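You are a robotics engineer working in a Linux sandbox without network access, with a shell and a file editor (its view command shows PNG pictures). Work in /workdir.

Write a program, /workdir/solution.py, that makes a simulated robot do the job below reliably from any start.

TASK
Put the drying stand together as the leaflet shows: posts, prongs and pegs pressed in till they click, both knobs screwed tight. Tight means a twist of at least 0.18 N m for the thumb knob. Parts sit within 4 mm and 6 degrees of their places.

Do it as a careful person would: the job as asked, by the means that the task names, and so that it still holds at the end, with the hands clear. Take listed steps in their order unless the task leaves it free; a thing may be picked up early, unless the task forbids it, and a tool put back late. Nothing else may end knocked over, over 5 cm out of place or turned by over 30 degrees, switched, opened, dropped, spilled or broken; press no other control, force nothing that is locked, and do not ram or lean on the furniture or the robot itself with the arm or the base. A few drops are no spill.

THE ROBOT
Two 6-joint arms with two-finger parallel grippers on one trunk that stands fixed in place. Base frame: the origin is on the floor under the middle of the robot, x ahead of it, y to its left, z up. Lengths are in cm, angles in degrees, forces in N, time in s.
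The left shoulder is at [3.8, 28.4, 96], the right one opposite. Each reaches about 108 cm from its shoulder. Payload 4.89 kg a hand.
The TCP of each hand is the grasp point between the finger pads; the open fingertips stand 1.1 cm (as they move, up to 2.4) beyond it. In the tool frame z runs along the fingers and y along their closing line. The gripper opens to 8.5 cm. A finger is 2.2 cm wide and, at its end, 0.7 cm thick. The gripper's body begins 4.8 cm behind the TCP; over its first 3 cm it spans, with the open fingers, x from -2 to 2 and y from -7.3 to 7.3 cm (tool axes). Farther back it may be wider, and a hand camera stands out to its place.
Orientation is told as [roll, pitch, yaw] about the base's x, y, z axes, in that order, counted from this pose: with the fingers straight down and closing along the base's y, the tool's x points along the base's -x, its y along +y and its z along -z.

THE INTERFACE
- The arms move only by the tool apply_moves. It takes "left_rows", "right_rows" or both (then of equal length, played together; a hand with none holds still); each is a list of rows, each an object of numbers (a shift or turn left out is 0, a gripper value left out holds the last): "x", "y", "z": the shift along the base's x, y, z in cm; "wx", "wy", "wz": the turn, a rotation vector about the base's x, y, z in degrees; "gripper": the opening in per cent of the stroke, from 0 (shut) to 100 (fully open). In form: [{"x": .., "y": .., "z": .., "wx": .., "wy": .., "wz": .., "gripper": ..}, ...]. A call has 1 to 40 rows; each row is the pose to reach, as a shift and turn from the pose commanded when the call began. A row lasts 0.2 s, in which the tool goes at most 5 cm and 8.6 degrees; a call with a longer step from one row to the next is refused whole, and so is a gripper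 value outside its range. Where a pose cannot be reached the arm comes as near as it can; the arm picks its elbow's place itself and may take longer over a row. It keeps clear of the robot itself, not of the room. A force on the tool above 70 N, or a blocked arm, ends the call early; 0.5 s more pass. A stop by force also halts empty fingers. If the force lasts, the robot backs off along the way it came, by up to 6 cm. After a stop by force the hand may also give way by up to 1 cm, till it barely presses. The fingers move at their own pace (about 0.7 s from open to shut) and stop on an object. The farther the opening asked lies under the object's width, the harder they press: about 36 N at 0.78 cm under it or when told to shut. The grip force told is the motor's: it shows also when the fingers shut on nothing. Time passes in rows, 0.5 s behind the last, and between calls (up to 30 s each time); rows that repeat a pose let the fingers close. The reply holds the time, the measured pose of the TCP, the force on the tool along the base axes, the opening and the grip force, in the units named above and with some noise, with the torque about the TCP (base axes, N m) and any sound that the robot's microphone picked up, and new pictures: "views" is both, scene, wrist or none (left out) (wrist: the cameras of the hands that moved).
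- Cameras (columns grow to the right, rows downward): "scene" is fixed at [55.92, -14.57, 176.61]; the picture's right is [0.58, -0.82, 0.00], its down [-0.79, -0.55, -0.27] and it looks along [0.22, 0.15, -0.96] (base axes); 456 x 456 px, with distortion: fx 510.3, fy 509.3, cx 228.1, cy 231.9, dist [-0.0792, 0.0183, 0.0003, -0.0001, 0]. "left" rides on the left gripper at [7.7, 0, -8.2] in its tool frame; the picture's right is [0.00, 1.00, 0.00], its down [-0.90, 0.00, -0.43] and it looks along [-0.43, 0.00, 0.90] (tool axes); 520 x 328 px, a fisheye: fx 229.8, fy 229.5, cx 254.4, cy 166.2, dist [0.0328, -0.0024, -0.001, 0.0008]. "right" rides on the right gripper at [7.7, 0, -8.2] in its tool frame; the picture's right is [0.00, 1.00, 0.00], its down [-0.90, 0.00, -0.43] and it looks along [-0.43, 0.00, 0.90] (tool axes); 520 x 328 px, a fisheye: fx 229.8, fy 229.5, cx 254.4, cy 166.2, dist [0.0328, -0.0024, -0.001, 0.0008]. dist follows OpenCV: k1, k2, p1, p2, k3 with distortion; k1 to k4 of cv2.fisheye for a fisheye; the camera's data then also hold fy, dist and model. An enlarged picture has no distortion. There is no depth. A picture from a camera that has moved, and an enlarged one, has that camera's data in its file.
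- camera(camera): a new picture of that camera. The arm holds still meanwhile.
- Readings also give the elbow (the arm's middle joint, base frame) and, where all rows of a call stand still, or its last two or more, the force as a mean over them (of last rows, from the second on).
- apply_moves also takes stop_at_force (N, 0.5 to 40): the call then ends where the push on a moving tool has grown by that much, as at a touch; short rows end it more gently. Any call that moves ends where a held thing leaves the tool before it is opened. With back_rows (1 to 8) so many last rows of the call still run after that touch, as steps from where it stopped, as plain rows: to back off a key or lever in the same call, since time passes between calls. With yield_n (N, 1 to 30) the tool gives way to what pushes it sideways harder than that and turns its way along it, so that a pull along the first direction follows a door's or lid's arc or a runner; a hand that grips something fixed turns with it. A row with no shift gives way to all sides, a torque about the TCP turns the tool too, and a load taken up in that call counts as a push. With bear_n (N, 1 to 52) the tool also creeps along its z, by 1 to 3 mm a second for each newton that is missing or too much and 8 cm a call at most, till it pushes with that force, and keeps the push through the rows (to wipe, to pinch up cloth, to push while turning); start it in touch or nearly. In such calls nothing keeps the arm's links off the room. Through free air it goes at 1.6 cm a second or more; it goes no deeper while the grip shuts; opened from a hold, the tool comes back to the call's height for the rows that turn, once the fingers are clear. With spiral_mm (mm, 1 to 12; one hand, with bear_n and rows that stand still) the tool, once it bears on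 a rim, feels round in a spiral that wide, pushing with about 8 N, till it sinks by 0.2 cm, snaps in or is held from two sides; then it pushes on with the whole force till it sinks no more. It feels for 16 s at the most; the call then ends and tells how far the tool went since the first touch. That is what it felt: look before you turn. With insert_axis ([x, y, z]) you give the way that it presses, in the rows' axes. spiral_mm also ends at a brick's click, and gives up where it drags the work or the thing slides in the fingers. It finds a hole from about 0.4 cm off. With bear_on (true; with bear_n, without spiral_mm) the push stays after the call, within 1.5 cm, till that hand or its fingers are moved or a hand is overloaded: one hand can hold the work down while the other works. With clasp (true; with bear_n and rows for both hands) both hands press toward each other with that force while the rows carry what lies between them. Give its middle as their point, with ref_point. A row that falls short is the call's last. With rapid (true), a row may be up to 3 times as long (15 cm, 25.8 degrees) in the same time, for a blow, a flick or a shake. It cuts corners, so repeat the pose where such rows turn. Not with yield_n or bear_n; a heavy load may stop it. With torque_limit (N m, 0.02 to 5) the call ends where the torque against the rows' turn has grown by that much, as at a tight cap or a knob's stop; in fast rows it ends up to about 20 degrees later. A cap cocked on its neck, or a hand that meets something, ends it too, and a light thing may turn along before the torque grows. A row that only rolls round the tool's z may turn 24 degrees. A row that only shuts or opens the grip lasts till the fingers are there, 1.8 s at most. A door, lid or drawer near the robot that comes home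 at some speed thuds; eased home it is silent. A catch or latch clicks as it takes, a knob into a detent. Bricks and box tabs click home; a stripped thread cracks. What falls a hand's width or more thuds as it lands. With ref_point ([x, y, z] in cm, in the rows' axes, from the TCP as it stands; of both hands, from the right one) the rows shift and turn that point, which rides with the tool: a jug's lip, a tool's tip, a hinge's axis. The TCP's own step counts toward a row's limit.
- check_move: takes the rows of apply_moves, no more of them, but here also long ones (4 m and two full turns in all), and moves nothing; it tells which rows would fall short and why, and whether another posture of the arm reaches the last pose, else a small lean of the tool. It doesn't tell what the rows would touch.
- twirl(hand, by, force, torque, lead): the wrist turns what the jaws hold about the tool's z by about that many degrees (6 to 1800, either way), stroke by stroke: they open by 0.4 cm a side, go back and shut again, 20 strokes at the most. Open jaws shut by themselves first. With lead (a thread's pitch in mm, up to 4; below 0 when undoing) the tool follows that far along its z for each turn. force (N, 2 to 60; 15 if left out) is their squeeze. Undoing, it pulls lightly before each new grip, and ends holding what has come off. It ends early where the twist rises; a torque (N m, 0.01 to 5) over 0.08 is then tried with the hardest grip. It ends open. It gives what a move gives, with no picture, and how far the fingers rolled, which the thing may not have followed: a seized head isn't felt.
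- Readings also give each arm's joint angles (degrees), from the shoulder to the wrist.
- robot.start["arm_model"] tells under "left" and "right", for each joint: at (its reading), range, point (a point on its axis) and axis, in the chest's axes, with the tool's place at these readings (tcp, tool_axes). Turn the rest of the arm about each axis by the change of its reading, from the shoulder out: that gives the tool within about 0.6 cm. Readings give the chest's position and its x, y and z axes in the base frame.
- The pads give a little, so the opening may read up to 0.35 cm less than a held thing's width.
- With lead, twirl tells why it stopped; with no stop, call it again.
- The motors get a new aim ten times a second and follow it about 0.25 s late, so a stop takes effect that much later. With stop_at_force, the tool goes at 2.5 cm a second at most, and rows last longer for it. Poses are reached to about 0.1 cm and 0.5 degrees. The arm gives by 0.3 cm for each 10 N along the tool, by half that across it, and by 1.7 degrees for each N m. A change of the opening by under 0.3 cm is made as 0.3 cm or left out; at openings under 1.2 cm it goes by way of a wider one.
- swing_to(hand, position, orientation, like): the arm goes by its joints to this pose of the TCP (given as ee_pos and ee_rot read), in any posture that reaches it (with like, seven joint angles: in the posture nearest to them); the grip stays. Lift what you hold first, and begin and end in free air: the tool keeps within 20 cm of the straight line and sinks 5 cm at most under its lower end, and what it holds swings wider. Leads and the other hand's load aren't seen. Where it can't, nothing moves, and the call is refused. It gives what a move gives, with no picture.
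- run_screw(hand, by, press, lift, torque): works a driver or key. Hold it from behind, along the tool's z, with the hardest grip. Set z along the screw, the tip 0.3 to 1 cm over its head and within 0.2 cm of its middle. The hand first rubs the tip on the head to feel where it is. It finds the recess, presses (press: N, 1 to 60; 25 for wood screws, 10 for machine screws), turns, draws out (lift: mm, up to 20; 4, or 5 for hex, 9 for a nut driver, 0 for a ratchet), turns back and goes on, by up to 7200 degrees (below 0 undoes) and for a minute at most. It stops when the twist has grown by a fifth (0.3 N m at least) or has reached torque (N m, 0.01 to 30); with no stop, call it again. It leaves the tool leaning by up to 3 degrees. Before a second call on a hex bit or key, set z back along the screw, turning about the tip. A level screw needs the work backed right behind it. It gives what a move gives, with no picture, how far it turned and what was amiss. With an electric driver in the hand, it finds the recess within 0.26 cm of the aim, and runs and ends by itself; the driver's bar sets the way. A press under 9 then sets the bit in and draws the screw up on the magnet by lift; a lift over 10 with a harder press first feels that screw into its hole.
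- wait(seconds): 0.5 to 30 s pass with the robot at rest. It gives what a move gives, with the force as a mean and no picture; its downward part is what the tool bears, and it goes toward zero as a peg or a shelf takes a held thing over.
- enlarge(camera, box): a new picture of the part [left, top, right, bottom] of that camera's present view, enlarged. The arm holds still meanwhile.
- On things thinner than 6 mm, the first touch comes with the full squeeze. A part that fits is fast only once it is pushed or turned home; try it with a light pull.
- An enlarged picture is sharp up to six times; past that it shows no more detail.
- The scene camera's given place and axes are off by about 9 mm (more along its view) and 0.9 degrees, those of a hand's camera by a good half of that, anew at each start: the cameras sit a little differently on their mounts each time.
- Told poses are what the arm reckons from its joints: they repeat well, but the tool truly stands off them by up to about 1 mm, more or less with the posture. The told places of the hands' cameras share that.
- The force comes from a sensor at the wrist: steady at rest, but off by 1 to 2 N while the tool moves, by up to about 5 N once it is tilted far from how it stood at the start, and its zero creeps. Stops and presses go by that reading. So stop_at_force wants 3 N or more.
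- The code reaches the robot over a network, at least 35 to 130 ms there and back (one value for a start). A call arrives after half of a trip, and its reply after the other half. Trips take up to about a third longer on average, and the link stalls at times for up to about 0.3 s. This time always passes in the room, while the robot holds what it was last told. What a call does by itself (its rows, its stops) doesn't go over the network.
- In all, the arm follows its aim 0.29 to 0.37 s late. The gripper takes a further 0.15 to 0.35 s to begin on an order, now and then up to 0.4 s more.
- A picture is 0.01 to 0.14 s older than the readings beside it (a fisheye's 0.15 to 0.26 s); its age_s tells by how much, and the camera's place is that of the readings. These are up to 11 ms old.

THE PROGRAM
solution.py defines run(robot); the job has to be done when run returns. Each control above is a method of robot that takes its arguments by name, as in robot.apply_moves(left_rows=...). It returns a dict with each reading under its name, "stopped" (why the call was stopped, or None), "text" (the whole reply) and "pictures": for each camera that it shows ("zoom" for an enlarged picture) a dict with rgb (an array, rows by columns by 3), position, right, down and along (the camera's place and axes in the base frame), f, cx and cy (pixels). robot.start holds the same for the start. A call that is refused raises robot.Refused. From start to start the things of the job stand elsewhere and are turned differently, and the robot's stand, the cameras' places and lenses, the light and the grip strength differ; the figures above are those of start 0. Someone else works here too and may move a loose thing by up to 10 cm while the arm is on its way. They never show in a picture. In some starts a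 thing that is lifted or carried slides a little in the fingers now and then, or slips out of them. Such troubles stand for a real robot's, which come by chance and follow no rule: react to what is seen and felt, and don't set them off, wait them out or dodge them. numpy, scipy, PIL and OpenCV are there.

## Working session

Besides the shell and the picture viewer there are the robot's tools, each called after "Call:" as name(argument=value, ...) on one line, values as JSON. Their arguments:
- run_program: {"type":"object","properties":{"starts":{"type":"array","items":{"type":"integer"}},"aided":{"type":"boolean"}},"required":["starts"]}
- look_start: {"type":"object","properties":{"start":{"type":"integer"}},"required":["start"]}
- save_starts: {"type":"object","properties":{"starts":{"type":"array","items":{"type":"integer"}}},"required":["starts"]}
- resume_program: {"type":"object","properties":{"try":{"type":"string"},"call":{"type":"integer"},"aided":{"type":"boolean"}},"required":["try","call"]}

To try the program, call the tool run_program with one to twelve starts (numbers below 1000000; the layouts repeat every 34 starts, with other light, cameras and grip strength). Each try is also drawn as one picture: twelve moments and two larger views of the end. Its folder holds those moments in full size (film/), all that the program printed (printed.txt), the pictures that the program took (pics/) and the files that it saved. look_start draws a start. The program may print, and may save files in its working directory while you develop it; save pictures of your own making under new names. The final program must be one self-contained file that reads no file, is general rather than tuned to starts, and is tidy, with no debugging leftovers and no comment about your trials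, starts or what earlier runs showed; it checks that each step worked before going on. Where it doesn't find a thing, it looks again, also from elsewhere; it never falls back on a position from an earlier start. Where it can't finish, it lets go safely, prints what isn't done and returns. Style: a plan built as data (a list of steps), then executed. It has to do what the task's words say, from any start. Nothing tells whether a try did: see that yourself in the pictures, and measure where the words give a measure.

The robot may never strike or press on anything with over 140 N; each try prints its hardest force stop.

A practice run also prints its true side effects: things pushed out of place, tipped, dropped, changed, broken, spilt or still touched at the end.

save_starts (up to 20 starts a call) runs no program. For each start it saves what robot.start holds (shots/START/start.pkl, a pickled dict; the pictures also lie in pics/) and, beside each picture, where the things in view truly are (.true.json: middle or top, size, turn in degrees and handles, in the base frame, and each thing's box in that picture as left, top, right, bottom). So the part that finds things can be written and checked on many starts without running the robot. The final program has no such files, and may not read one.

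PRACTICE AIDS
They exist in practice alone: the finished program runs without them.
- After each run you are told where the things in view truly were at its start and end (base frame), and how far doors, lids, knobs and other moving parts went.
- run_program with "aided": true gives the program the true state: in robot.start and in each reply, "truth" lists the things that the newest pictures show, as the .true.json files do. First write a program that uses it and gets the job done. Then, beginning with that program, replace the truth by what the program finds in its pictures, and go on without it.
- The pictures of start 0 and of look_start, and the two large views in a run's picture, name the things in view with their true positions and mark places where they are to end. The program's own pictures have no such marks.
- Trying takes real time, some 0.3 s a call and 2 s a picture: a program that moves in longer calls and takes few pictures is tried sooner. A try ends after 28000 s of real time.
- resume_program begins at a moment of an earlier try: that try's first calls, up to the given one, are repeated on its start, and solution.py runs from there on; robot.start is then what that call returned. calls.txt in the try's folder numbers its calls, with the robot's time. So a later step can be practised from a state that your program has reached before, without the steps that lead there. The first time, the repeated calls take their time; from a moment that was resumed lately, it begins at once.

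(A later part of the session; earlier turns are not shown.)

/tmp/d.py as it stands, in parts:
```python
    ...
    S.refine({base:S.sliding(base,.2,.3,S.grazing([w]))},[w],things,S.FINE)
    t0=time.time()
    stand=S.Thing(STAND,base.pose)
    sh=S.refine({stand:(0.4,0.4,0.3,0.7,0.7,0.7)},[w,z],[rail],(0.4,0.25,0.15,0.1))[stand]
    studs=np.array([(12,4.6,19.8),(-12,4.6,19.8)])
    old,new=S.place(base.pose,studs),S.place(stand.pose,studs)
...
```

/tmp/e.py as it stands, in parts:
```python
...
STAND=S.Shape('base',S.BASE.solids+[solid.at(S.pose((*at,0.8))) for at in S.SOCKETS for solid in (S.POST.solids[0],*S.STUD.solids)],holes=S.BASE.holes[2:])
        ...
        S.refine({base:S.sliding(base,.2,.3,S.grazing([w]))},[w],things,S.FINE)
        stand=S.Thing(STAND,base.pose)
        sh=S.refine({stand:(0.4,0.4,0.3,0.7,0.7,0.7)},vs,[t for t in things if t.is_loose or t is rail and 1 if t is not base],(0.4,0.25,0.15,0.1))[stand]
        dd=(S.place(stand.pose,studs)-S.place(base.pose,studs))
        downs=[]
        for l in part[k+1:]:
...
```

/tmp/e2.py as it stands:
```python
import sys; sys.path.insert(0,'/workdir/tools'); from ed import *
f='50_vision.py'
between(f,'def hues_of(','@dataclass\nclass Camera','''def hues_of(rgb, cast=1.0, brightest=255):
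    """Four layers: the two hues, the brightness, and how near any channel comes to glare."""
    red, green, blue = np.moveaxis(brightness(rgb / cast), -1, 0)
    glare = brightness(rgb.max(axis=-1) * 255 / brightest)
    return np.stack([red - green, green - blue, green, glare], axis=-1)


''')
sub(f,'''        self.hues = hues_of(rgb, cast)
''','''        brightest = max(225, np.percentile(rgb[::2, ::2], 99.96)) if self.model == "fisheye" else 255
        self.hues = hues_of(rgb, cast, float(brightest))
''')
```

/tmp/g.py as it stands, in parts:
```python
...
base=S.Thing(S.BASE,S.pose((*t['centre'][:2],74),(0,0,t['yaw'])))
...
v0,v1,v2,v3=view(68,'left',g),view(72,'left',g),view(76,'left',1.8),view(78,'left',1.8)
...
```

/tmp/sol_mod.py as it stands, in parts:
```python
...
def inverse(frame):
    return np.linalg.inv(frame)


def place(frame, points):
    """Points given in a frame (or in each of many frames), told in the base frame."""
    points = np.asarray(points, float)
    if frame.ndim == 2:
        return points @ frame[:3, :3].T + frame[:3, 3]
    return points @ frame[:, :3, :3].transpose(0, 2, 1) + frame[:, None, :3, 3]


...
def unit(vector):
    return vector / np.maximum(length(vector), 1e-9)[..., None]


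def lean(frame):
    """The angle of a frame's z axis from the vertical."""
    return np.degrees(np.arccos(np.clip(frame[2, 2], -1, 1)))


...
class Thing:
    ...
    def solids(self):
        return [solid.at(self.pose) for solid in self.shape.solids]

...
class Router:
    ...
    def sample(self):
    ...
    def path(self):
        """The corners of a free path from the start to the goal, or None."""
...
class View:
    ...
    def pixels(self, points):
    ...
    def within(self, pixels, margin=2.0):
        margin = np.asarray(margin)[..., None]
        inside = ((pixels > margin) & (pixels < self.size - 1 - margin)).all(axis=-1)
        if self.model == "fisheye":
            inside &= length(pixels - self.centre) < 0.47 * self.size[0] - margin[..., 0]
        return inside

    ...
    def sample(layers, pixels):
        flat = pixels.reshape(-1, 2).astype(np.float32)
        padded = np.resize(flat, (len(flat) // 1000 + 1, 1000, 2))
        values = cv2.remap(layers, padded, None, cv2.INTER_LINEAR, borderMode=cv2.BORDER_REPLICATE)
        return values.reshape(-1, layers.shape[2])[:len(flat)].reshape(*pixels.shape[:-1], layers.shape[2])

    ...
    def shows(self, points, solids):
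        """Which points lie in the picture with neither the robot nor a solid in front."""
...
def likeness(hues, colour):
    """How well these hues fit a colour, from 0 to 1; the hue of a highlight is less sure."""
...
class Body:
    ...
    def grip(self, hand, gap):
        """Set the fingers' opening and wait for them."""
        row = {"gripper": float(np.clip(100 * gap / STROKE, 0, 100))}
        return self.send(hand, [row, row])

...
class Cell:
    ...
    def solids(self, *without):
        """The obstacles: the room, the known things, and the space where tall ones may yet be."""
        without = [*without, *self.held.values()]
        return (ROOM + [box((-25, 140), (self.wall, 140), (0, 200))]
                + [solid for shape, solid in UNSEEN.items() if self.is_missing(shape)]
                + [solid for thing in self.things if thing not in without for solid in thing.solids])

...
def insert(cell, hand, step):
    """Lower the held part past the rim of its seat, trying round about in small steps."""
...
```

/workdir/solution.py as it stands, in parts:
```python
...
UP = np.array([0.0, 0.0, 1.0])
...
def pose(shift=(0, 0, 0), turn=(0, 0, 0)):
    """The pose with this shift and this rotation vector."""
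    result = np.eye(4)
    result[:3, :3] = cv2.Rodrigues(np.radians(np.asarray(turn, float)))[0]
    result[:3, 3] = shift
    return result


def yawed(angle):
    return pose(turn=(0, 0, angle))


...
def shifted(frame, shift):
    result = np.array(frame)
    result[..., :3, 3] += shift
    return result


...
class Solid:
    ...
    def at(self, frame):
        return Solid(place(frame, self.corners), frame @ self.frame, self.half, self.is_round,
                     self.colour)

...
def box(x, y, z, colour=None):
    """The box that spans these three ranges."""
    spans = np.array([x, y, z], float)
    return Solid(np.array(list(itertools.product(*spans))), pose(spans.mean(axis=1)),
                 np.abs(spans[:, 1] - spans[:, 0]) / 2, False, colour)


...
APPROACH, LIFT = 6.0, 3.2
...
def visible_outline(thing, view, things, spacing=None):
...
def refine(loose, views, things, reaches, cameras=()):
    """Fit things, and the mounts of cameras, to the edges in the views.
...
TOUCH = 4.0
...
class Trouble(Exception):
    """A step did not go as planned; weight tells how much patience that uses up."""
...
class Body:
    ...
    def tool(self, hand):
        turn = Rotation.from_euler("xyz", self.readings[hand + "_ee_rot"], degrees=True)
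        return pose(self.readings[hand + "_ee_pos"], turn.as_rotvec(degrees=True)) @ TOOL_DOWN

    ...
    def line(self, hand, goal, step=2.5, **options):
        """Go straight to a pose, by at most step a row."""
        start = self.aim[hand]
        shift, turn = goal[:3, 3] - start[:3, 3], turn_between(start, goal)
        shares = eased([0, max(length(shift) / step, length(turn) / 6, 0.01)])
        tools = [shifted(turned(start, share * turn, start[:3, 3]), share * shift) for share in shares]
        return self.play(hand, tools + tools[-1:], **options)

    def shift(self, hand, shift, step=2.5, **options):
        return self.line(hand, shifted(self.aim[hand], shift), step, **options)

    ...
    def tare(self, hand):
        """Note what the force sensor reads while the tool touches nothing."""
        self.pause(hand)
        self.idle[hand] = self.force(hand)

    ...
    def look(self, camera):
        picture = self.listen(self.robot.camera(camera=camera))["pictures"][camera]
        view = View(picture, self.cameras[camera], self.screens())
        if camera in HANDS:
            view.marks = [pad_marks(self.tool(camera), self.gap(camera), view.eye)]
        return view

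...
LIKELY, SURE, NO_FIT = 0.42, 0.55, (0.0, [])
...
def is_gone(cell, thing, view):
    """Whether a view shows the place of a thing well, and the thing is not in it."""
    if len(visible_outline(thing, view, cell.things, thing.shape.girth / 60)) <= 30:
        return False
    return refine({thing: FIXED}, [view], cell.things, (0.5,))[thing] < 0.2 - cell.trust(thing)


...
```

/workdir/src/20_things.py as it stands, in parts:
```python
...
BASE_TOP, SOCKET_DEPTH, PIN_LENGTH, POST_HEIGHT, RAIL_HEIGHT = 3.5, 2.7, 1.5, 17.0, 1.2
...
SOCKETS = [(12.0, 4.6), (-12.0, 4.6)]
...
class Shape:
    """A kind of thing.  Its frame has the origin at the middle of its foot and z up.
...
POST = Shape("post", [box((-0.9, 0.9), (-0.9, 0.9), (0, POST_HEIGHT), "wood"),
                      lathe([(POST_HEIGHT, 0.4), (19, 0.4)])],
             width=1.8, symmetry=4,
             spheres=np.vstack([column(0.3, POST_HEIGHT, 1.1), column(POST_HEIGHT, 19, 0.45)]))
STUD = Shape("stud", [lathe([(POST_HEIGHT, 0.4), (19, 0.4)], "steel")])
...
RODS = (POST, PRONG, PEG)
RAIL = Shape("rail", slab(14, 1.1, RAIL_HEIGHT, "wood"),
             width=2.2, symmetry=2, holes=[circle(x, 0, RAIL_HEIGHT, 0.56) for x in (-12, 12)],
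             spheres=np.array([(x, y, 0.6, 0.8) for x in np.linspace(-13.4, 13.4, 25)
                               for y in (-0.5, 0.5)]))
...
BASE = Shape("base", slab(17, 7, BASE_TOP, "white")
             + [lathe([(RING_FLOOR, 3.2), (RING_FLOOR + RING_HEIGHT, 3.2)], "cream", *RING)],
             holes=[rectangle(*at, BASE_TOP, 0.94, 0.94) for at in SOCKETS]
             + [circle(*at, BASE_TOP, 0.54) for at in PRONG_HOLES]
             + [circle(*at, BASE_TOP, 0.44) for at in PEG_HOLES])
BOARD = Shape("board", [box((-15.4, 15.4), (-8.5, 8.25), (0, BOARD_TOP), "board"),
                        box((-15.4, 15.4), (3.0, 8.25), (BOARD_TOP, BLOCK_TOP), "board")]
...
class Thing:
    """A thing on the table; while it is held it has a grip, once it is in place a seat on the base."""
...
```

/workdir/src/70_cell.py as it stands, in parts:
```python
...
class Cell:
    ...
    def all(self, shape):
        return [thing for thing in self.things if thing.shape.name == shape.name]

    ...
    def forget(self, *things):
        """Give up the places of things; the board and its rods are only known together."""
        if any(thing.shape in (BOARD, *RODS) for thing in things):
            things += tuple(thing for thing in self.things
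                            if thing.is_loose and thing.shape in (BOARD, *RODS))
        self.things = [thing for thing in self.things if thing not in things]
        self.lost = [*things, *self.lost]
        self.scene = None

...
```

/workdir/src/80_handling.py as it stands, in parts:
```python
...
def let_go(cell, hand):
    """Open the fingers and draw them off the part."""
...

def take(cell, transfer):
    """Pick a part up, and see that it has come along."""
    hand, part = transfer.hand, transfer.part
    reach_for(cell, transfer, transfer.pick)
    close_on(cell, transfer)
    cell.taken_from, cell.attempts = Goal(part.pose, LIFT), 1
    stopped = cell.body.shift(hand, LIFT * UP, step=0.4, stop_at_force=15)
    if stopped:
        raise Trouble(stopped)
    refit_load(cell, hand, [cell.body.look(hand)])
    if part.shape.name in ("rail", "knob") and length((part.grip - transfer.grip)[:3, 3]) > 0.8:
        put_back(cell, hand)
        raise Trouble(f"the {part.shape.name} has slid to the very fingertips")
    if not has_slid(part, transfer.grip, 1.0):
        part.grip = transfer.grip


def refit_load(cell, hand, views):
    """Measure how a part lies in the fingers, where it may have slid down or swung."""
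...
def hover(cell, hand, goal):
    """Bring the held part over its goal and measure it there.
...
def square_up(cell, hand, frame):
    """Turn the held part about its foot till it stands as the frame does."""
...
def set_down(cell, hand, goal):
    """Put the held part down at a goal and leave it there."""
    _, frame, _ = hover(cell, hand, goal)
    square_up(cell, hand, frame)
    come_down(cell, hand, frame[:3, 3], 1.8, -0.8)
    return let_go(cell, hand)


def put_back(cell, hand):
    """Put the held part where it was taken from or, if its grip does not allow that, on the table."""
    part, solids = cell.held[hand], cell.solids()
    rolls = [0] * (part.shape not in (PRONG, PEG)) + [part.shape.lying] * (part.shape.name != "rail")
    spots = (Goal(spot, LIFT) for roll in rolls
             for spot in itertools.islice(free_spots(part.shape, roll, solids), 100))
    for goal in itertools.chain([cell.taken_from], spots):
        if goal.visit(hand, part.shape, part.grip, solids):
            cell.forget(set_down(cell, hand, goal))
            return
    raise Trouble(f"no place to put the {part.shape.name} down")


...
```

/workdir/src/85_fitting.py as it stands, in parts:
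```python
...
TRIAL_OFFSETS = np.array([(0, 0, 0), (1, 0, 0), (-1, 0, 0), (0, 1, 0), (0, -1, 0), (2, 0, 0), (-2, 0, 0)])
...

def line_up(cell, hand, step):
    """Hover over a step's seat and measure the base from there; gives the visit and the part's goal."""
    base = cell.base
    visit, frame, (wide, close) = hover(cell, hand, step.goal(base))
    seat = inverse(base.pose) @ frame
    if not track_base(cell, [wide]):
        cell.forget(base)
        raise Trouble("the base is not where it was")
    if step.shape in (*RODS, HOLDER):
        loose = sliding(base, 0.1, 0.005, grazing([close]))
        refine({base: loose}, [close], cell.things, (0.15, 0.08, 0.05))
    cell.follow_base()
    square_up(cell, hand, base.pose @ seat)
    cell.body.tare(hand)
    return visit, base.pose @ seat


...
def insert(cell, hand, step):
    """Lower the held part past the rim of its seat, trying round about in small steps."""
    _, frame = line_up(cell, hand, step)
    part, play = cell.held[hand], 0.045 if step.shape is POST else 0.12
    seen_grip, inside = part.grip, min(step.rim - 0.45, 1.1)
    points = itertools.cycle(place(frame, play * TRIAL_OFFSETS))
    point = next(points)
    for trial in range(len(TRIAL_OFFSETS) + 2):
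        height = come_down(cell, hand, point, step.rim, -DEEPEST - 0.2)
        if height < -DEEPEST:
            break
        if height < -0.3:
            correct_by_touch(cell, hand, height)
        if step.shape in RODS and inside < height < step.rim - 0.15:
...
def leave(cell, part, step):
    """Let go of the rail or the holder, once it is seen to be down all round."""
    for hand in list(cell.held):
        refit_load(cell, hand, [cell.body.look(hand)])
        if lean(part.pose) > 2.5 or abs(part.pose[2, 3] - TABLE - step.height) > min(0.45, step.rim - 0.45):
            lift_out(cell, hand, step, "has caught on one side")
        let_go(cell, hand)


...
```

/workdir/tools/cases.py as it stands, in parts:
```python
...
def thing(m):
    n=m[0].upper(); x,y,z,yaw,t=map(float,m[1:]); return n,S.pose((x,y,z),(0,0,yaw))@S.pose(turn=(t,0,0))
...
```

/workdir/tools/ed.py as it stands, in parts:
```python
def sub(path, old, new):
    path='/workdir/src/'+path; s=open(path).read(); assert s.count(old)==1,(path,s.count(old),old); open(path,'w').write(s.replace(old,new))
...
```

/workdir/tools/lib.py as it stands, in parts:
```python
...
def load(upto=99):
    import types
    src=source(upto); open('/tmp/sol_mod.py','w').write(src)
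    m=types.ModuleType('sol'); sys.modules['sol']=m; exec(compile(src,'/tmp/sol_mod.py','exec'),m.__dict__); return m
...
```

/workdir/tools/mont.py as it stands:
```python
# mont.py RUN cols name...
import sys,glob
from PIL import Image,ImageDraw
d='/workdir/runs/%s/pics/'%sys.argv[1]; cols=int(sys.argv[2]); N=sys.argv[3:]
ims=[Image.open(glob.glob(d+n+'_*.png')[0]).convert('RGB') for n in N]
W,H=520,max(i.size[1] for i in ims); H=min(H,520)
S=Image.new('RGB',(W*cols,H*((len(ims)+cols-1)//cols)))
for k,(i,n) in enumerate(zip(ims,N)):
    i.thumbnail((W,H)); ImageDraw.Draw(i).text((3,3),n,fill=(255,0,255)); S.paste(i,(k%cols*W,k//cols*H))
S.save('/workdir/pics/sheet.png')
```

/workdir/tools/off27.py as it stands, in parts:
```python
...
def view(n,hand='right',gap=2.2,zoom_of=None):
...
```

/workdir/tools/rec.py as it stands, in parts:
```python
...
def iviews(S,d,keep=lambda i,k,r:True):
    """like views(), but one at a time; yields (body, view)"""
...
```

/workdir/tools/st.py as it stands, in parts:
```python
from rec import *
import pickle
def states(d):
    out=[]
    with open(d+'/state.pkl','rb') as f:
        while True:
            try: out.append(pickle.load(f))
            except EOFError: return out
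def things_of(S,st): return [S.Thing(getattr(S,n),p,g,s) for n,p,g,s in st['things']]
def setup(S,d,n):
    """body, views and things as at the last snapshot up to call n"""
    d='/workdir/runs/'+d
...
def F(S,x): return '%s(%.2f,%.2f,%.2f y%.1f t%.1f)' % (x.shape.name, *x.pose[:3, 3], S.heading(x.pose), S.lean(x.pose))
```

View /workdir/pics/o27.png

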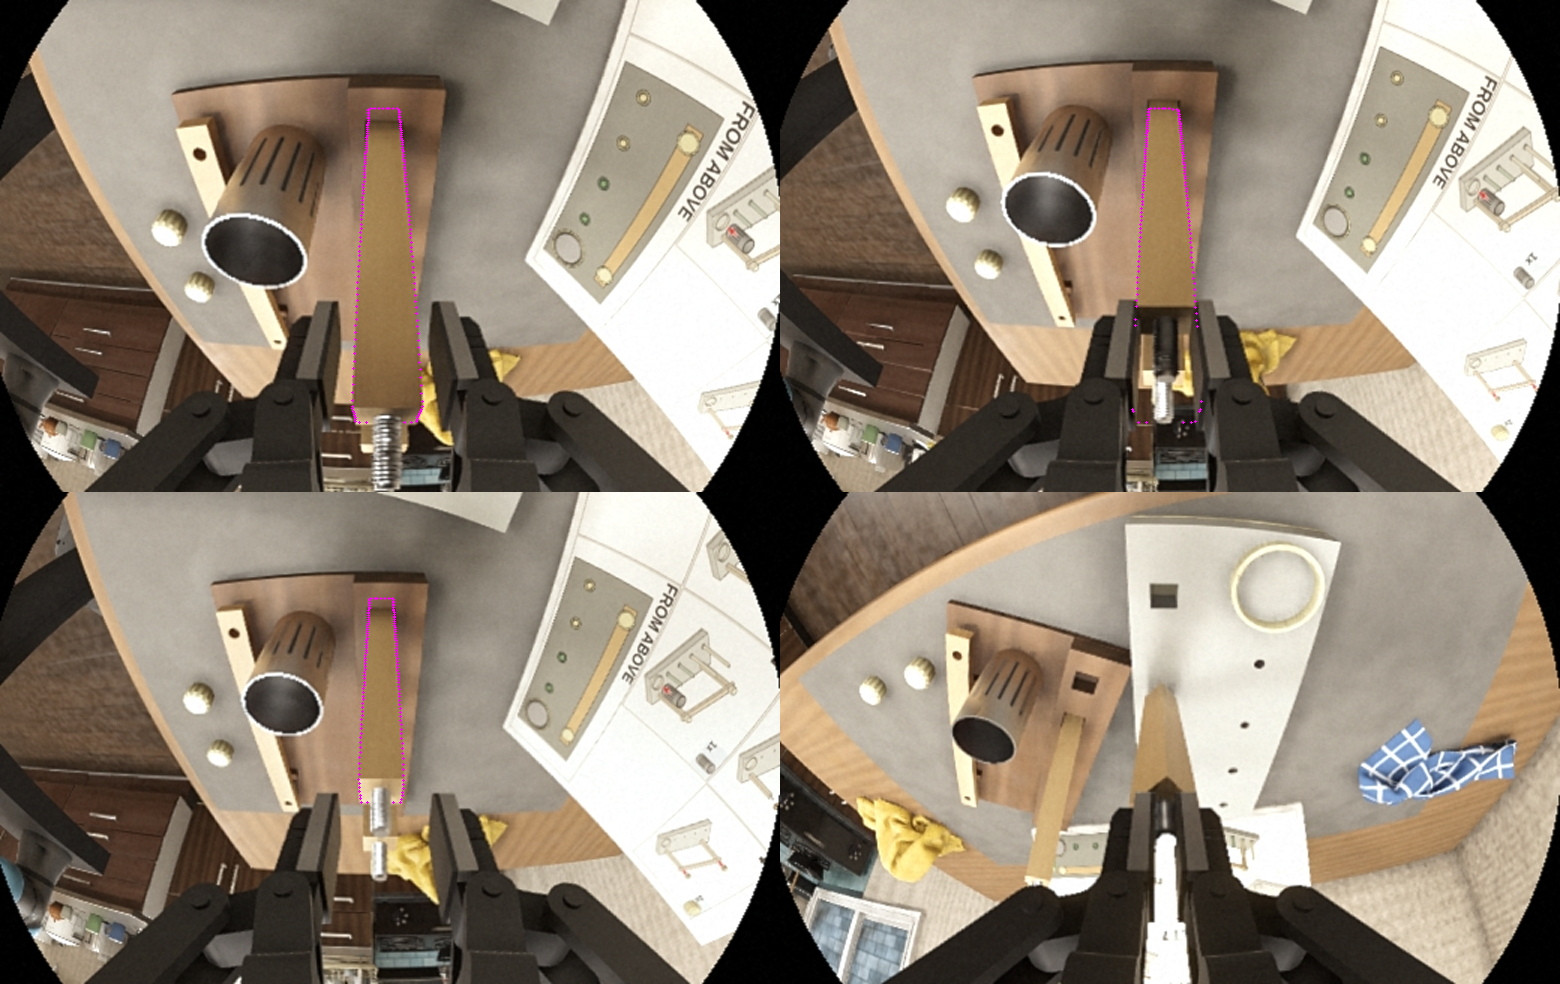

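```bash
cd /workdir; cat > /tmp/h.py <<'EOF'
import sys,re,glob
sys.path.insert(0,'/workdir/tools')
from st import *
S=load()
out=[]
def profile(part,v):
    top=S.POST_HEIGHT if part.shape is S.POST else part.shape.height
    eye=S.place(S.inverse(part.pose),v.eye); face=S.unit(eye*(1,1,0))*part.shape.width/2
    zs=top-np.arange(0.3,6,0.2)
    pts=S.place(part.pose,face+zs[:,None]*S.UP)
    px=v.pixels(pts); hu=v.sample(v.hues,px)
    return S.likeness(hu,part.shape.solids[0].colour),v.shows(pts,[]),v.within(px),hu
for d in sorted(glob.glob('/workdir/runs/'+sys.argv[1])):
    try: sts=[s for s in states(d) if s['tag']=='load']
    except Exception: continue
    want={s['n']:s for s in sts}
    for b,v in iviews(S,d,lambda i,kk,r: i in want):
        if v.index in want and v.model:
            st=want[v.index]
            for c,(m,g) in st['cams'].items(): b.cameras[c].mount=m.copy()
            things=things_of(S,st); h,ri=list(st['held'].items())[0]; part=things[ri]
            if part.shape not in S.RODS: continue
            part.pose=v.tools[h]@S.inverse(part.grip)
            l,sh,wi,hu=profile(part,v)
            tilt=np.degrees(np.arcsin(np.clip(part.grip[0,2]**2+part.grip[1,2]**2,0,1)**.5))*np.sign(part.grip[2,0])
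            out.append((d[-12:],v.index,part.shape.name,round(tilt),round(part.grip[2,3],1),round(S.lean(part.pose)),l,sh,wi,hu,v.rgb[100:,130:390].copy()))
pickle.dump(out,open('/tmp/h_%s.pkl'%sys.argv[2],'wb'))
EOF
python /tmp/h.py '02[78]*' a & python /tmp/h.py '02[456]*' b; wait; cat > /tmp/i.py <<'EOF'
import pickle,numpy as np
O=pickle.load(open('/tmp/h_a.pkl','rb'))+pickle.load(open('/tmp/h_b.pkl','rb'))
print(len(O))
def s(o): return ''.join(' ' if not w else ('%d'%min(9,int(l*10))) for l,sh,w in zip(*o[6:9]))
import collections
for name in ('post','prong','peg'):
    P=[o for o in O if o[2]==name and o[5]<5]
    print(name,len(P),collections.Counter(o[3] for o in P))
    P.sort(key=lambda o:np.mean(o[6][4:10][o[8][4:10]]) if o[8][4:10].any() else 2)
    for o in P[:14]+P[len(P)//2:len(P)//2+2]+P[-3:]: print(o[:6],'|'+s(o)+'|',o[7].sum())
EOF
python /tmp/i.py
```

```text
335
post 109 Counter({-22: 79, -31: 19, -39: 7, -12: 4})
('028_start260', 92, 'post', -22, np.float64(15.7), 0) |99645327776767666698688888688| 29
('024_start120', 90, 'post', -22, np.float64(15.7), 0) |86495866757787666799999896778| 29
('025_start146', 85, 'post', -39, np.float64(15.6), 0) |88951569993998996999899999979| 29
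('024_start122', 86, 'post', -22, np.float64(15.7), 0) |99898876276423466666666663562| 29
('026_start189', 94, 'post', -22, np.float64(15.7), 0) |99989666654733565656335777477| 29
('028_start254', 87, 'post', -22, np.float64(15.7), 0) |99998855754665684873338343337| 29
('027_start208', 85, 'post', -22, np.float64(15.7), 0) |99975747699998999999999899999| 29
('026_start172', 60, 'post', -31, np.float64(15.7), 0) |94789994359867899979889999996| 29
('026_start191', 86, 'post', -22, np.float64(15.7), 0) |99868866294985969956989886699| 29
('024_start125', 222, 'post', -31, np.float64(15.7), 0) |89683998469889989879899999995| 29
('027_start227', 86, 'post', -22, np.float64(15.7), 0) |99897867589767778777877799877| 29
('026_start183', 119, 'post', -22, np.float64(15.7), 0) |99989657588978885733544688888| 29
('024_start116', 85, 'post', -22, np.float64(15.7), 0) |99499987634355378377879978888| 29
('028_start255', 92, 'post', -22, np.float64(15.7), 0) |58688576976998998988999998999| 29
('026_start193', 132, 'post', -22, np.float64(15.7), 0) |96999988976536643465566646667| 29
('027_start219', 104, 'post', -31, np.float64(15.7), 0) |79999778989999987999999997999| 29
('026_start170', 60, 'post', -22, np.float64(15.7), 0) |99989999998999899999980000000| 29
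('026_start174', 58, 'post', -22, np.float64(15.7), 0) |99999999999996897799000000000| 29
('027_start204', 59, 'post', -22, np.float64(15.7), 0) |99999999999998999999998900000| 29
prong 99 Counter({-22: 56, -31: 31, -39: 8, -46: 3, -53: 1})
('027_start217', 417, 'prong', -31, np.float64(13.5), 0) |63365143568879989799989999899| 29
('026_start170', 358, 'prong', -31, np.float64(13.5), 0) |25552657354667999989999999989| 29
('025_start155', 356, 'prong', -22, np.float64(13.5), 0) |52889546048949899999967799899| 29
('028_start205', 417, 'prong', -31, np.float64(13.5), 0) |78446352588999999999999999999| 29
('028_start256', 404, 'prong', -31, np.float64(13.5), 0) |78553366578999889999999999999| 29
('026_start170', 420, 'prong', -39, np.float64(13.4), 0) |65644377654488999999999999999| 29
('025_start152', 388, 'prong', -31, np.float64(13.5), 0) |44444753575889968979899999898| 29
('027_start227', 397, 'prong', -31, np.float64(13.5), 0) |87333854676799769999999999999| 29
('025_start146', 569, 'prong', -31, np.float64(13.5), 0) |56768641789989999999998899999| 29
('028_start254', 388, 'prong', -31, np.float64(13.5), 0) |43534377848999998899798999999| 29
('025_start147', 454, 'prong', -31, np.float64(13.5), 1) |99948228596989999989999899999| 29
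('026_start193', 362, 'prong', -31, np.float64(13.5), 0) |72433949366799999999999999997| 29
('024_start103', 417, 'prong', -31, np.float64(13.5), 0) |67857456589999989999998999999| 29
('024_start120', 436, 'prong', -31, np.float64(13.5), 0) |48652557699889999976555555555| 29
('025_start148', 412, 'prong', -22, np.float64(13.5), 0) |71994997974999788999999999789| 29
('026_start178', 307, 'prong', -22, np.float64(13.5), 0) |64847968688889997677777776777| 29
('026_start175', 419, 'prong', -22, np.float64(13.5), 0) |49969999998999999999999999789| 29
('028_start219', 646, 'prong', -39, np.float64(13.4), 0) |99999999999899896888999999999| 29
('028_start219', 618, 'prong', -53, np.float64(13.3), 1) |99999999999899889999999999999| 29
peg 97 Counter({-22: 56, -31: 25, -46: 7, -39: 6, -12: 2, -60: 1})
('026_start174', 566, 'peg', -31, np.float64(8.0), 0) |20003003355467778788787778688| 29
('024_start120', 460, 'peg', -39, np.float64(7.9), 0) |35411124456999999999999999999| 29
('024_start125', 584, 'peg', -22, np.float64(8.0), 0) |57565322223555444455466466466| 29
('028_start255', 513, 'peg', -31, np.float64(8.0), 0) |01210323634544534445565675566| 29
('025_start146', 594, 'peg', -22, np.float64(8.0), 0) |10002335535886998887887778988| 29
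('028_start250', 417, 'peg', -31, np.float64(8.0), 0) |21133047355665587777577789888| 29
('025_start148', 440, 'peg', -31, np.float64(8.0), 0) |63561754347466776798689998988| 29
('024_start115', 509, 'peg', -31, np.float64(8.0), 0) |97955334453178999999999999998| 29
('024_start116', 400, 'peg', -22, np.float64(8.0), 0) |65654653255347687776887788879| 29
('024_start123', 479, 'peg', -31, np.float64(8.0), 0) |94466142575456688889887899999| 29
('024_start120', 486, 'peg', -46, np.float64(7.9), 0) |33445445357889999999999999999| 29
('025_start141', 481, 'peg', -39, np.float64(7.9), 1) |23333454669998999999999899999| 29
('025_start141', 506, 'peg', -46, np.float64(7.9), 0) |54334344499999889989888889888| 29
('025_start153', 568, 'peg', -31, np.float64(8.0), 0) |11141837377764445666555676665| 29
('025_start155', 406, 'peg', -31, np.float64(8.0), 0) |35424994999989999889999989888| 29
('024_start116', 430, 'peg', -22, np.float64(8.0), 0) |45667899555455657777777777778| 29
('025_start158', 507, 'peg', -12, np.float64(8.1), 1) |99999999998886666676865788877| 29
('028_start243', 461, 'peg', -39, np.float64(7.9), 0) |67999999998976666656666566666| 29
('024_start122', 478, 'peg', -31, np.float64(8.0), 0) |68999999999999999999989878989| 29
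```

```bash
cd /workdir; cp -r src src_ctx12; python - <<'EOF'
import sys; sys.path.insert(0,'/workdir/tools')
from ed import *
sub('20_things.py','''BOARD = Shape("board", [box((-15.4''','''STAND = Shape("base", BASE.solids + [solid.at(pose((*at, BASE_TOP - SOCKET_DEPTH))) for at in SOCKETS
                                     for solid in (POST.solids[0], *STUD.solids)], holes=BASE.holes[2:])
BOARD = Shape("board", [box((-15.4''')
sub('85_fitting.py','''def line_up(cell, hand, step):''','''def sight_studs(cell, wide, close):
    """The base's pose as the posts' tops show it, if the close view has a stud in it."""
    stand = Thing(STAND, cell.base.pose)
    others = [thing for thing in cell.things if thing.seat is None and thing is not cell.base]
    if (visible_outline(stand, close, others).colours == "steel").sum() > 12:
        loose = (0.4, 0.4, 0.3, 0.7, 0.7, 0.7)
        if refine({stand: loose}, [wide, close], others, (0.4, 0.25, 0.15, 0.1))[stand] > SURE:
            return stand.pose
    return cell.base.pose


def line_up(cell, hand, step):''')
sub('85_fitting.py','''    square_up(cell, hand, base.pose @ seat)
    cell.body.tare(hand)
    return visit, base.pose @ seat
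''','''    frame = (sight_studs(cell, wide, close) if step.shape is RAIL else base.pose) @ seat
    square_up(cell, hand, frame)
    cell.body.tare(hand)
    return visit, frame
''')
sub('85_fitting.py','''    """Lower the held part past the rim of its seat, trying round about in small steps."""''',
'''    """Lower the held part past the rim of its seat, trying round about; each attempt in other directions."""''')
sub('85_fitting.py','''itertools.cycle(place(frame, play * TRIAL_OFFSETS))''','''itertools.cycle(place(frame @ yawed(60 * (cell.attempts - 1)), play * TRIAL_OFFSETS))''')
sub('80_handling.py','''def take(cell, transfer):''','''def shows_top(rod, view):
    """Whether the top end of a held rod is seen between the fingers."""
    shaft = rod.shape.solids[0]
    front = unit(place(inverse(rod.pose), view.eye) * (1, 1, 0)) * rod.shape.width / 2
    heights = shaft.corners[:, 2].max() - np.linspace(0.3, 1.5, 7)
    hues = view.sample(view.hues, view.pixels(place(rod.pose, front + heights[:, None] * UP)))
    return likeness(hues, shaft.colour).mean() > 0.2


def clear_slot(cell, hand, view):
    """Lift a rod higher that may have slid down in the fingers; leave it in its slot if it has slid far."""
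    body, rod, margin = cell.body, cell.held[hand], 1.2
    higher = shifted(body.aim[hand], margin * UP)
    if shows_top(rod, view):
        if (rod.pose - cell.taken_from.frame)[2, 3] > LIFT - 0.6:
            return
    elif body.shift(hand, -margin * UP, step=0.13, stop_at_force=TOUCH):
        cell.forget(let_go(cell, hand))
        raise Trouble(f"the {rod.shape.name} has slid to the very fingertips")
    body.line(hand, higher, step=0.4, stop_at_force=15)
    refit_load(cell, hand, [body.look(hand)])


def take(cell, transfer):''')
sub('80_handling.py','''    refit_load(cell, hand, [cell.body.look(hand)])
    if part.shape.name in ("rail", "knob")''','''    view = cell.body.look(hand)
    refit_load(cell, hand, [view])
    if part.shape in RODS and lean(cell.taken_from.frame) < 5:
        clear_slot(cell, hand, view)
    if part.shape.name in ("rail", "knob")''')
sub('80_handling.py','''    _, frame, _ = hover(cell, hand, goal)
    square_up(cell, hand, frame)
''','''    _, frame, (wide, _) = hover(cell, hand, goal)
    for board in cell.all(BOARD) if goal is cell.taken_from else []:
        if is_gone(cell, board, wide):
            cell.forget(board)
            raise Trouble("the board is not where it was")
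    square_up(cell, hand, frame)
''')
sub('80_handling.py','''itertools.chain([cell.taken_from], spots):''','''filter(None, itertools.chain([cell.taken_from], spots)):''')
sub('70_cell.py','''                            if thing.is_loose and thing.shape in (BOARD, *RODS))
''','''                            if thing.is_loose and thing.shape in (BOARD, *RODS))
            self.taken_from = None
''')
EOF
cat tools/build.sh; tools/build.sh; python tools/lint.py; grep -n "taken_from" solution.py
cat >> /tmp/g.py <<'EOF'
part=S.Thing(S.POST,v2.tool@S.inverse(grip),grip)
def val(rod,view):
    shaft = rod.shape.solids[0]
    front = S.unit(S.place(S.inverse(rod.pose), view.eye) * (1, 1, 0)) * rod.shape.width / 2
    heights = shaft.corners[:, 2].max() - np.linspace(0.3, 1.5, 7)
    hues = view.sample(view.hues, view.pixels(S.place(rod.pose, front + heights[:, None] * S.UP)))
    return S.likeness(hues, shaft.colour).round(2), hues[:,2].round(1)
print(val(part,v2),S.shows_top(part,v2),S.shows_top(post,v1))
for d in (1.1,2.4): print(d,val(S.Thing(S.POST,S.shifted(part.pose,-d*S.UP)),v2))
EOF
python /tmp/g.py | tail -4; python - <<'EOF'
import pickle,numpy as np
O=pickle.load(open('/tmp/h_a.pkl','rb'))+pickle.load(open('/tmp/h_b.pkl','rb'))
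for name in ('post','prong','peg'):
    print(name,np.sort([o[6][:7].mean() for o in O if o[2]==name and o[5]<5])[:12].round(2))
EOF
```

```text
#!/bin/bash
# build.sh [dev|drop]
cd /workdir; cat src/[0-9]*.py > solution.py; [ -n "$1" ] && cat src/dev_rec.py >> solution.py; [ "$1" = drop ] && cat src/dev_drop.py >> solution.py; python -c "import ast;ast.parse(open('/workdir/solution.py').read())"; python -m pyflakes solution.py 2>/dev/null | head; wc -l solution.py
2527 solution.py
unused ['RIDGE_TOP', 'rectangle']
unused local press_home {'step'}
long [] blank 0
1412:        self.taken_from, self.attempts = None, 0
1441:            self.taken_from = None
1967:        if (rod.pose - cell.taken_from.frame)[2, 3] > LIFT - 0.6:
1981:    cell.taken_from, cell.attempts = Goal(part.pose, LIFT), 1
1987:    if part.shape in RODS and lean(cell.taken_from.frame) < 5:
2075:    for board in cell.all(BOARD) if goal is cell.taken_from else []:
2090:    for goal in filter(None, itertools.chain([cell.taken_from], spots)):
3.4 [(np.float64(0.79), 'post(87.67,6.16,77.97 y-89.9 t0.1)'), (np.float64(0.65), 'post(87.68,6.11,76.85 y-89.9 t0.3)'), (np.float64(0.71), 'post(87.68,5.83,75.54 y-89.9 t1.5)')]
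(array([0., 0., 0., 0., 0., 0., 0.]), array([ 0. , -0. , -0.1, -0.7, -1.3, -1.2, -1.5], dtype=float32)) False True
1.1 (array([0., 0., 0., 0., 0., 0., 0.]), array([-1.3, -1.5, -1.3, -1.3, -1.3, -1.3, -1.5], dtype=float32))
2.4 (array([0.  , 0.56, 0.84, 0.98, 1.  , 0.71, 0.8 ]), array([-1.5, -1.9, -0.9, -0.5, -0.5, -0.4, -0.4], dtype=float32))
post [0.62 0.63 0.66 0.7  0.72 0.72 0.72 0.72 0.74 0.76 0.76 0.77]
prong [0.45 0.47 0.5  0.52 0.52 0.52 0.53 0.54 0.55 0.55 0.56 0.56]
peg [0.13 0.17 0.17 0.19 0.23 0.25 0.25 0.27 0.34 0.38 0.39 0.39]
```

```bash
cd /workdir; sed -i 's/likeness(hues, shaft.colour).mean() > 0.2/likeness(hues, shaft.colour).mean() > 0.15/' src/80_handling.py; tools/build.sh; python - <<'EOF'
s=open('/tmp/e.py').read()
a=s.index("        stand=S.Thing(STAND"); b=s.index("        downs=[]")
s=s[:a]+'''        cell=type('C',(),{})(); cell.things=things; cell.base=base
        for t in things:
            if t.seat is not None: t.pose=base.pose@t.seat
        stand=S.Thing(S.STAND,S.sight_studs(cell,w,z))
        sh=(S.visible_outline(S.Thing(S.STAND,base.pose), z, [t for t in things if t.seat is None and t is not base]).colours == "steel").sum()
        dd=(S.place(stand.pose,studs)-S.place(base.pose,studs))
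        if sh==0 and len([l for l in part if ' down ' in l])<3: continue
'''+s[b:]
open('/tmp/e2.py','w').write(s)
s=open('/tmp/d.py').read()
s=s.replace("    t0=time.time()\n","    t0=time.time()\n    cell=type('C',(),{})(); cell.things=things; cell.base=base\n    print('   n',(S.visible_outline(S.Thing(S.STAND,base.pose), z, [rail]).colours == 'steel').sum(),F(S,S.Thing(S.STAND,S.sight_studs(cell,w,z))))\n")
open('/tmp/d2.py','w').write(s)
EOF
python /tmp/e2.py '02[78]*' & python /tmp/e2.py '02[456]*' > /tmp/e27.txt; wait; cat /tmp/e27.txt; python /tmp/d2.py | grep '   n'
```

```text
2527 solution.py
/027_start206 l tilt0 q0.00 lean0.0 [[0.0, 0.0, 0.0], [0.0, 0.0, 0.0]] 3 ['-0.00 [0.03 0.07] [0.24 0.24 1.10]']
/027_start208 l tilt0 q0.00 lean0.0 [[0.0, 0.0, 0.0], [0.0, 0.0, 0.0]] 3 ['0.02 [0.01 0.04] [-0.19 -1.24 1.41]']
/027_start213 l tilt0 q0.00 lean0.0 [[0.0, 0.0, 0.0], [0.0, 0.0, 0.0]] 1 ['0.91 [0.01 0.06] [-0.67 1.38 0.31]']
/027_start213 l tilt0 q0.00 lean0.0 [[0.0, 0.0, 0.0], [0.0, 0.0, 0.0]] 3 ['0.11 [-0.00 0.01] [0.31 0.49 0.91]']
/028_start248 l tilt22 q2.00 lean0.0 [[0.0, 0.0, 0.0], [0.0, 0.0, 0.0]] 1 ['0.07 [0.00 -0.03] [0.14 0.78 -0.02]']
/028_start260 r tilt12 q0.00 lean0.0 [[0.0, 0.0, 0.0], [0.0, 0.0, 0.0]] 3 ['0.02 [0.00 0.02] [-0.67 -0.22 1.36]']
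/025_start147 l tilt24 q0.00 lean0.0 [[0.0, 0.0, 0.0], [0.0, 0.0, 0.0]] 3 ['-0.01 [-0.02 -0.04] [0.51 -0.25 1.29]']
/026_start170 l tilt0 q0.00 lean0.0 [[0.0, 0.0, 0.0], [0.0, 0.0, 0.0]] 1 ['0.64 [-0.01 -0.03] [-0.34 0.09 1.41]']
/026_start170 l tilt5 q0.00 lean0.0 [[0.0, 0.0, 0.0], [0.0, 0.0, 0.0]] 1 ['0.65 [-0.03 -0.04] [0.18 -0.94 1.72]']
/026_start189 l tilt4 q0.00 lean0.0 [[0.0, 0.0, 0.0], [0.0, 0.0, 0.0]] 3 ['0.19 [-0.04 0.01] [-0.11 0.02 1.41]']
/026_start191 l tilt0 q0.00 lean0.0 [[0.0, 0.0, 0.0], [0.0, 0.0, 0.0]] 3 ['0.13 [0.00 0.03] [-0.35 -0.47 1.11]']
   n 16 base(79.32,20.83,73.90 y-91.6 t0.4)
   n 12 base(79.36,20.65,74.00 y-91.8 t0.0)
   n 12 base(79.34,20.68,74.00 y-91.7 t0.0)
   n 16 base(79.31,20.81,73.87 y-91.6 t0.3)
   n 16 base(79.30,20.83,73.87 y-91.6 t0.3)
   n 16 base(79.30,20.83,73.88 y-91.6 t0.3)
   n 16 base(79.33,20.81,73.87 y-91.6 t0.4)
```

```bash
cd /workdir; sed -i 's/colours == "steel").sum() > 12/colours == "steel").sum() > 6/' src/85_fitting.py; tools/build.sh; ls runs/030_start32/film; ls runs/030_start32/pics/*.png | xargs -n1 basename | tr '\n' ' ' | cut -c1-1500; tail -1 runs/030_start32/calls.txt; cat runs/030_start32/printed.txt; for d in runs/030_*; do echo $d $(tail -1 $d/calls.txt); done
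```

```text
2527 solution.py
00_0s.png
01_41s.png
02_107s.png
03_160s.png
04_232s.png
05_318s.png
06_398s.png
07_573s.png
08_760s.png
09_944s.png
10_1106s.png
11_1244s.png
000_left.png 000_right.png 000_scene.png 006_scene.png 009_left.png 011_left.png 014_left.png 016_left.png 021_right.png 023_right.png 025_right.png 028_right.png 031_right.png 033_right.png 036_right.png 038_right.png 041_right.png 044_right.png 046_right.png 049_right.png 051_right.png 054_right.png 056_right.png 059_right.png 061_right.png 064_right.png 069_left.png 072_left.png 076_left.png 079_left.png 080_zoom.png 095_left.png 098_left.png 101_left.png 105_left.png 107_left.png 108_zoom.png 123_left.png 127_left.png 130_left.png 133_left.png 139_scene.png 142_left.png 145_left.png 147_left.png 149_left.png 153_right.png 155_right.png 157_right.png 159_right.png 163_left.png 165_left.png 167_left.png 170_left.png 172_left.png 174_left.png 178_left.png 182_left.png 185_left.png 187_left.png 188_zoom.png 200_left.png 205_left.png 208_left.png 211_left.png 214_left.png 217_left.png 218_zoom.png 240_left.png 243_left.png 321_left.png 324_left.png 343_left.png 355_left.png 358_left.png 363_scene.png 365_left.png 367_left.png 369_left.png 371_left.png 373_left.png 375_left.png 377_left.png 379_left.png 381_left.png 385_left.png 388_left.png 391_left.png 393_left.png 394_zoom.png 417_left.png 420_left.png 495_left.png 499_left.png 502_left.png 506_left.png 508_left.png 509_zoom.png 521_left.png 524_left.png 527_left.png 530_left.png 532_left.png 533_zoom.png 546_left.png 549_left.png 552_left.png 555_left.png 557_left.png 558_zoom.png 573_left.png 577_left.png 580_left.png 583_
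572 1244.5 s apply_moves
The drying stand is put together.
runs/030_start24 550 1193.9 s apply_moves
runs/030_start25 475 1075.8 s apply_moves
runs/030_start26 727 1644.8 s apply_moves
runs/030_start27 792 1973.8 s apply_moves
runs/030_start279 568 1208.7 s apply_moves
runs/030_start28 519 1103.8 s apply_moves
runs/030_start287 603 1305.7 s apply_moves
runs/030_start29 484 931.1 s apply_moves
runs/030_start30 485 1087.2 s apply_moves
runs/030_start31 480 1135.7 s apply_moves
runs/030_start32 572 1244.5 s apply_moves
runs/030_start33 516 1157.4 s apply_moves
```

View /workdir/runs/030_start32/film.png

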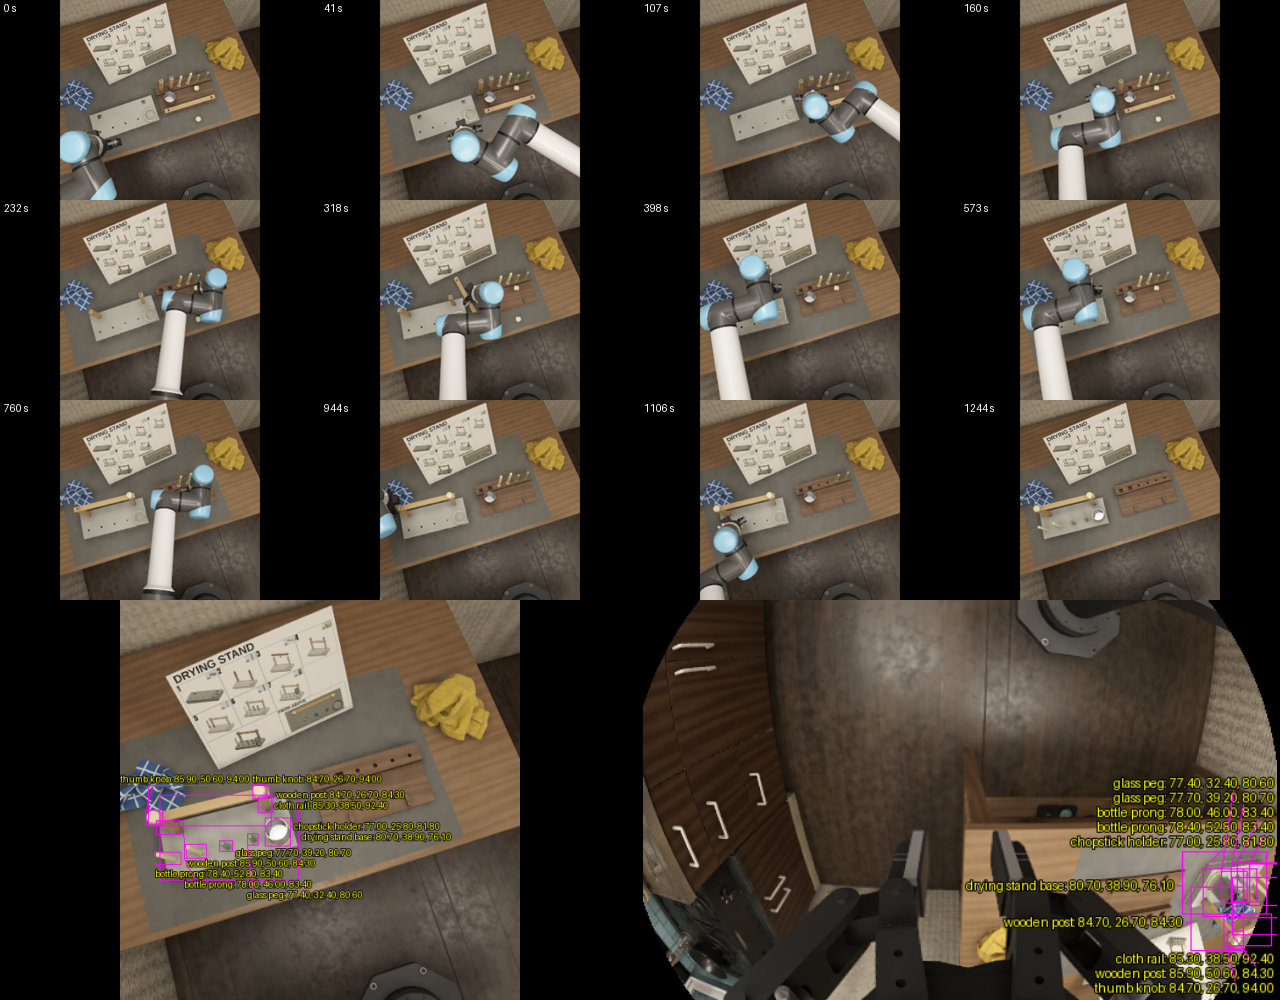

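```bash
cd /workdir; sed -n 128,140p runs/030_start32/calls.txt | tr '\n' ';'; python tools/mont.py 030_start32 3 6 139 123 127 130 133 142 145 178
```

```text
128 288.3 s apply_moves;129 288.4 s camera;130 290.1 s apply_moves;131 290.2 s camera;132 292.9 s apply_moves;133 293.0 s camera;134 301.9 s apply_moves;135 305.4 s apply_moves;136 305.4 s camera;137 308.3 s apply_moves;138 308.4 s camera;139 311.3 s apply_moves;140 311.4 s camera;Traceback (most recent call last):
  File "/workdir/tools/mont.py", line 5, in <module>
    ims=[Image.open(glob.glob(d+n+'_*.png')[0]).convert('RGB') for n in N]
                    ~~~~~~~~~~~~~~~~~~~~~~~^^^
IndexError: list index out of range
```

View /workdir/pics/sheet.png

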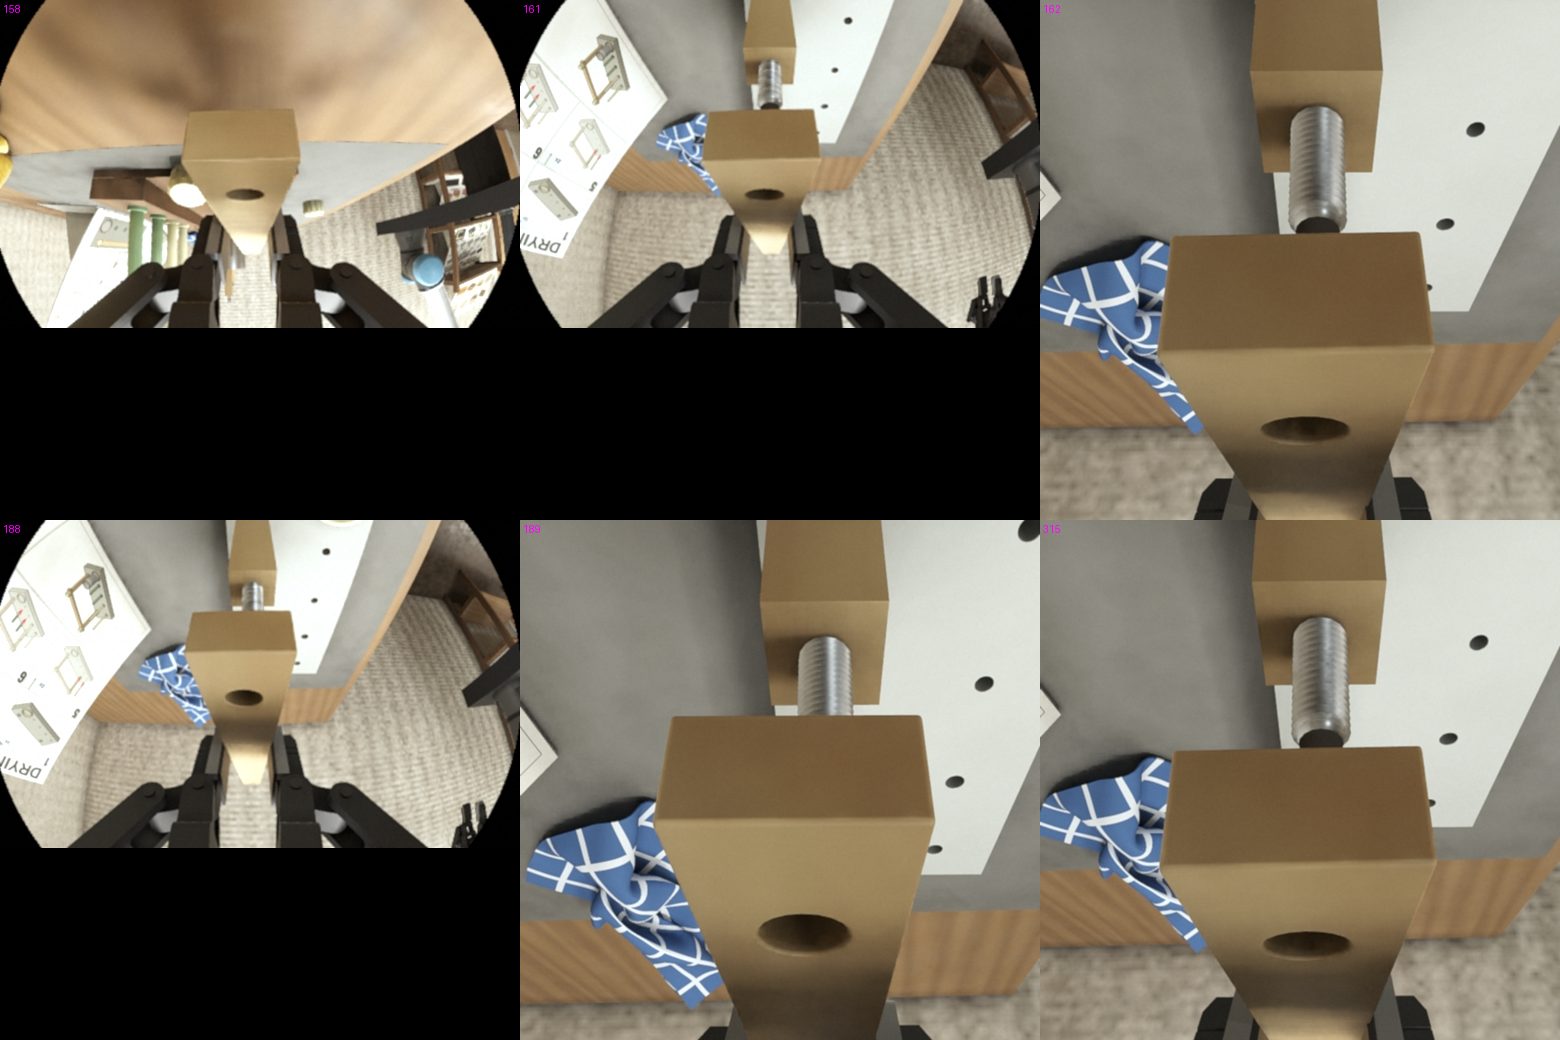

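```bash
cd /workdir; python tools/mont.py 030_start32 3 006 139 107 123 127 130 133 142 145
```

```text
(no output)
```

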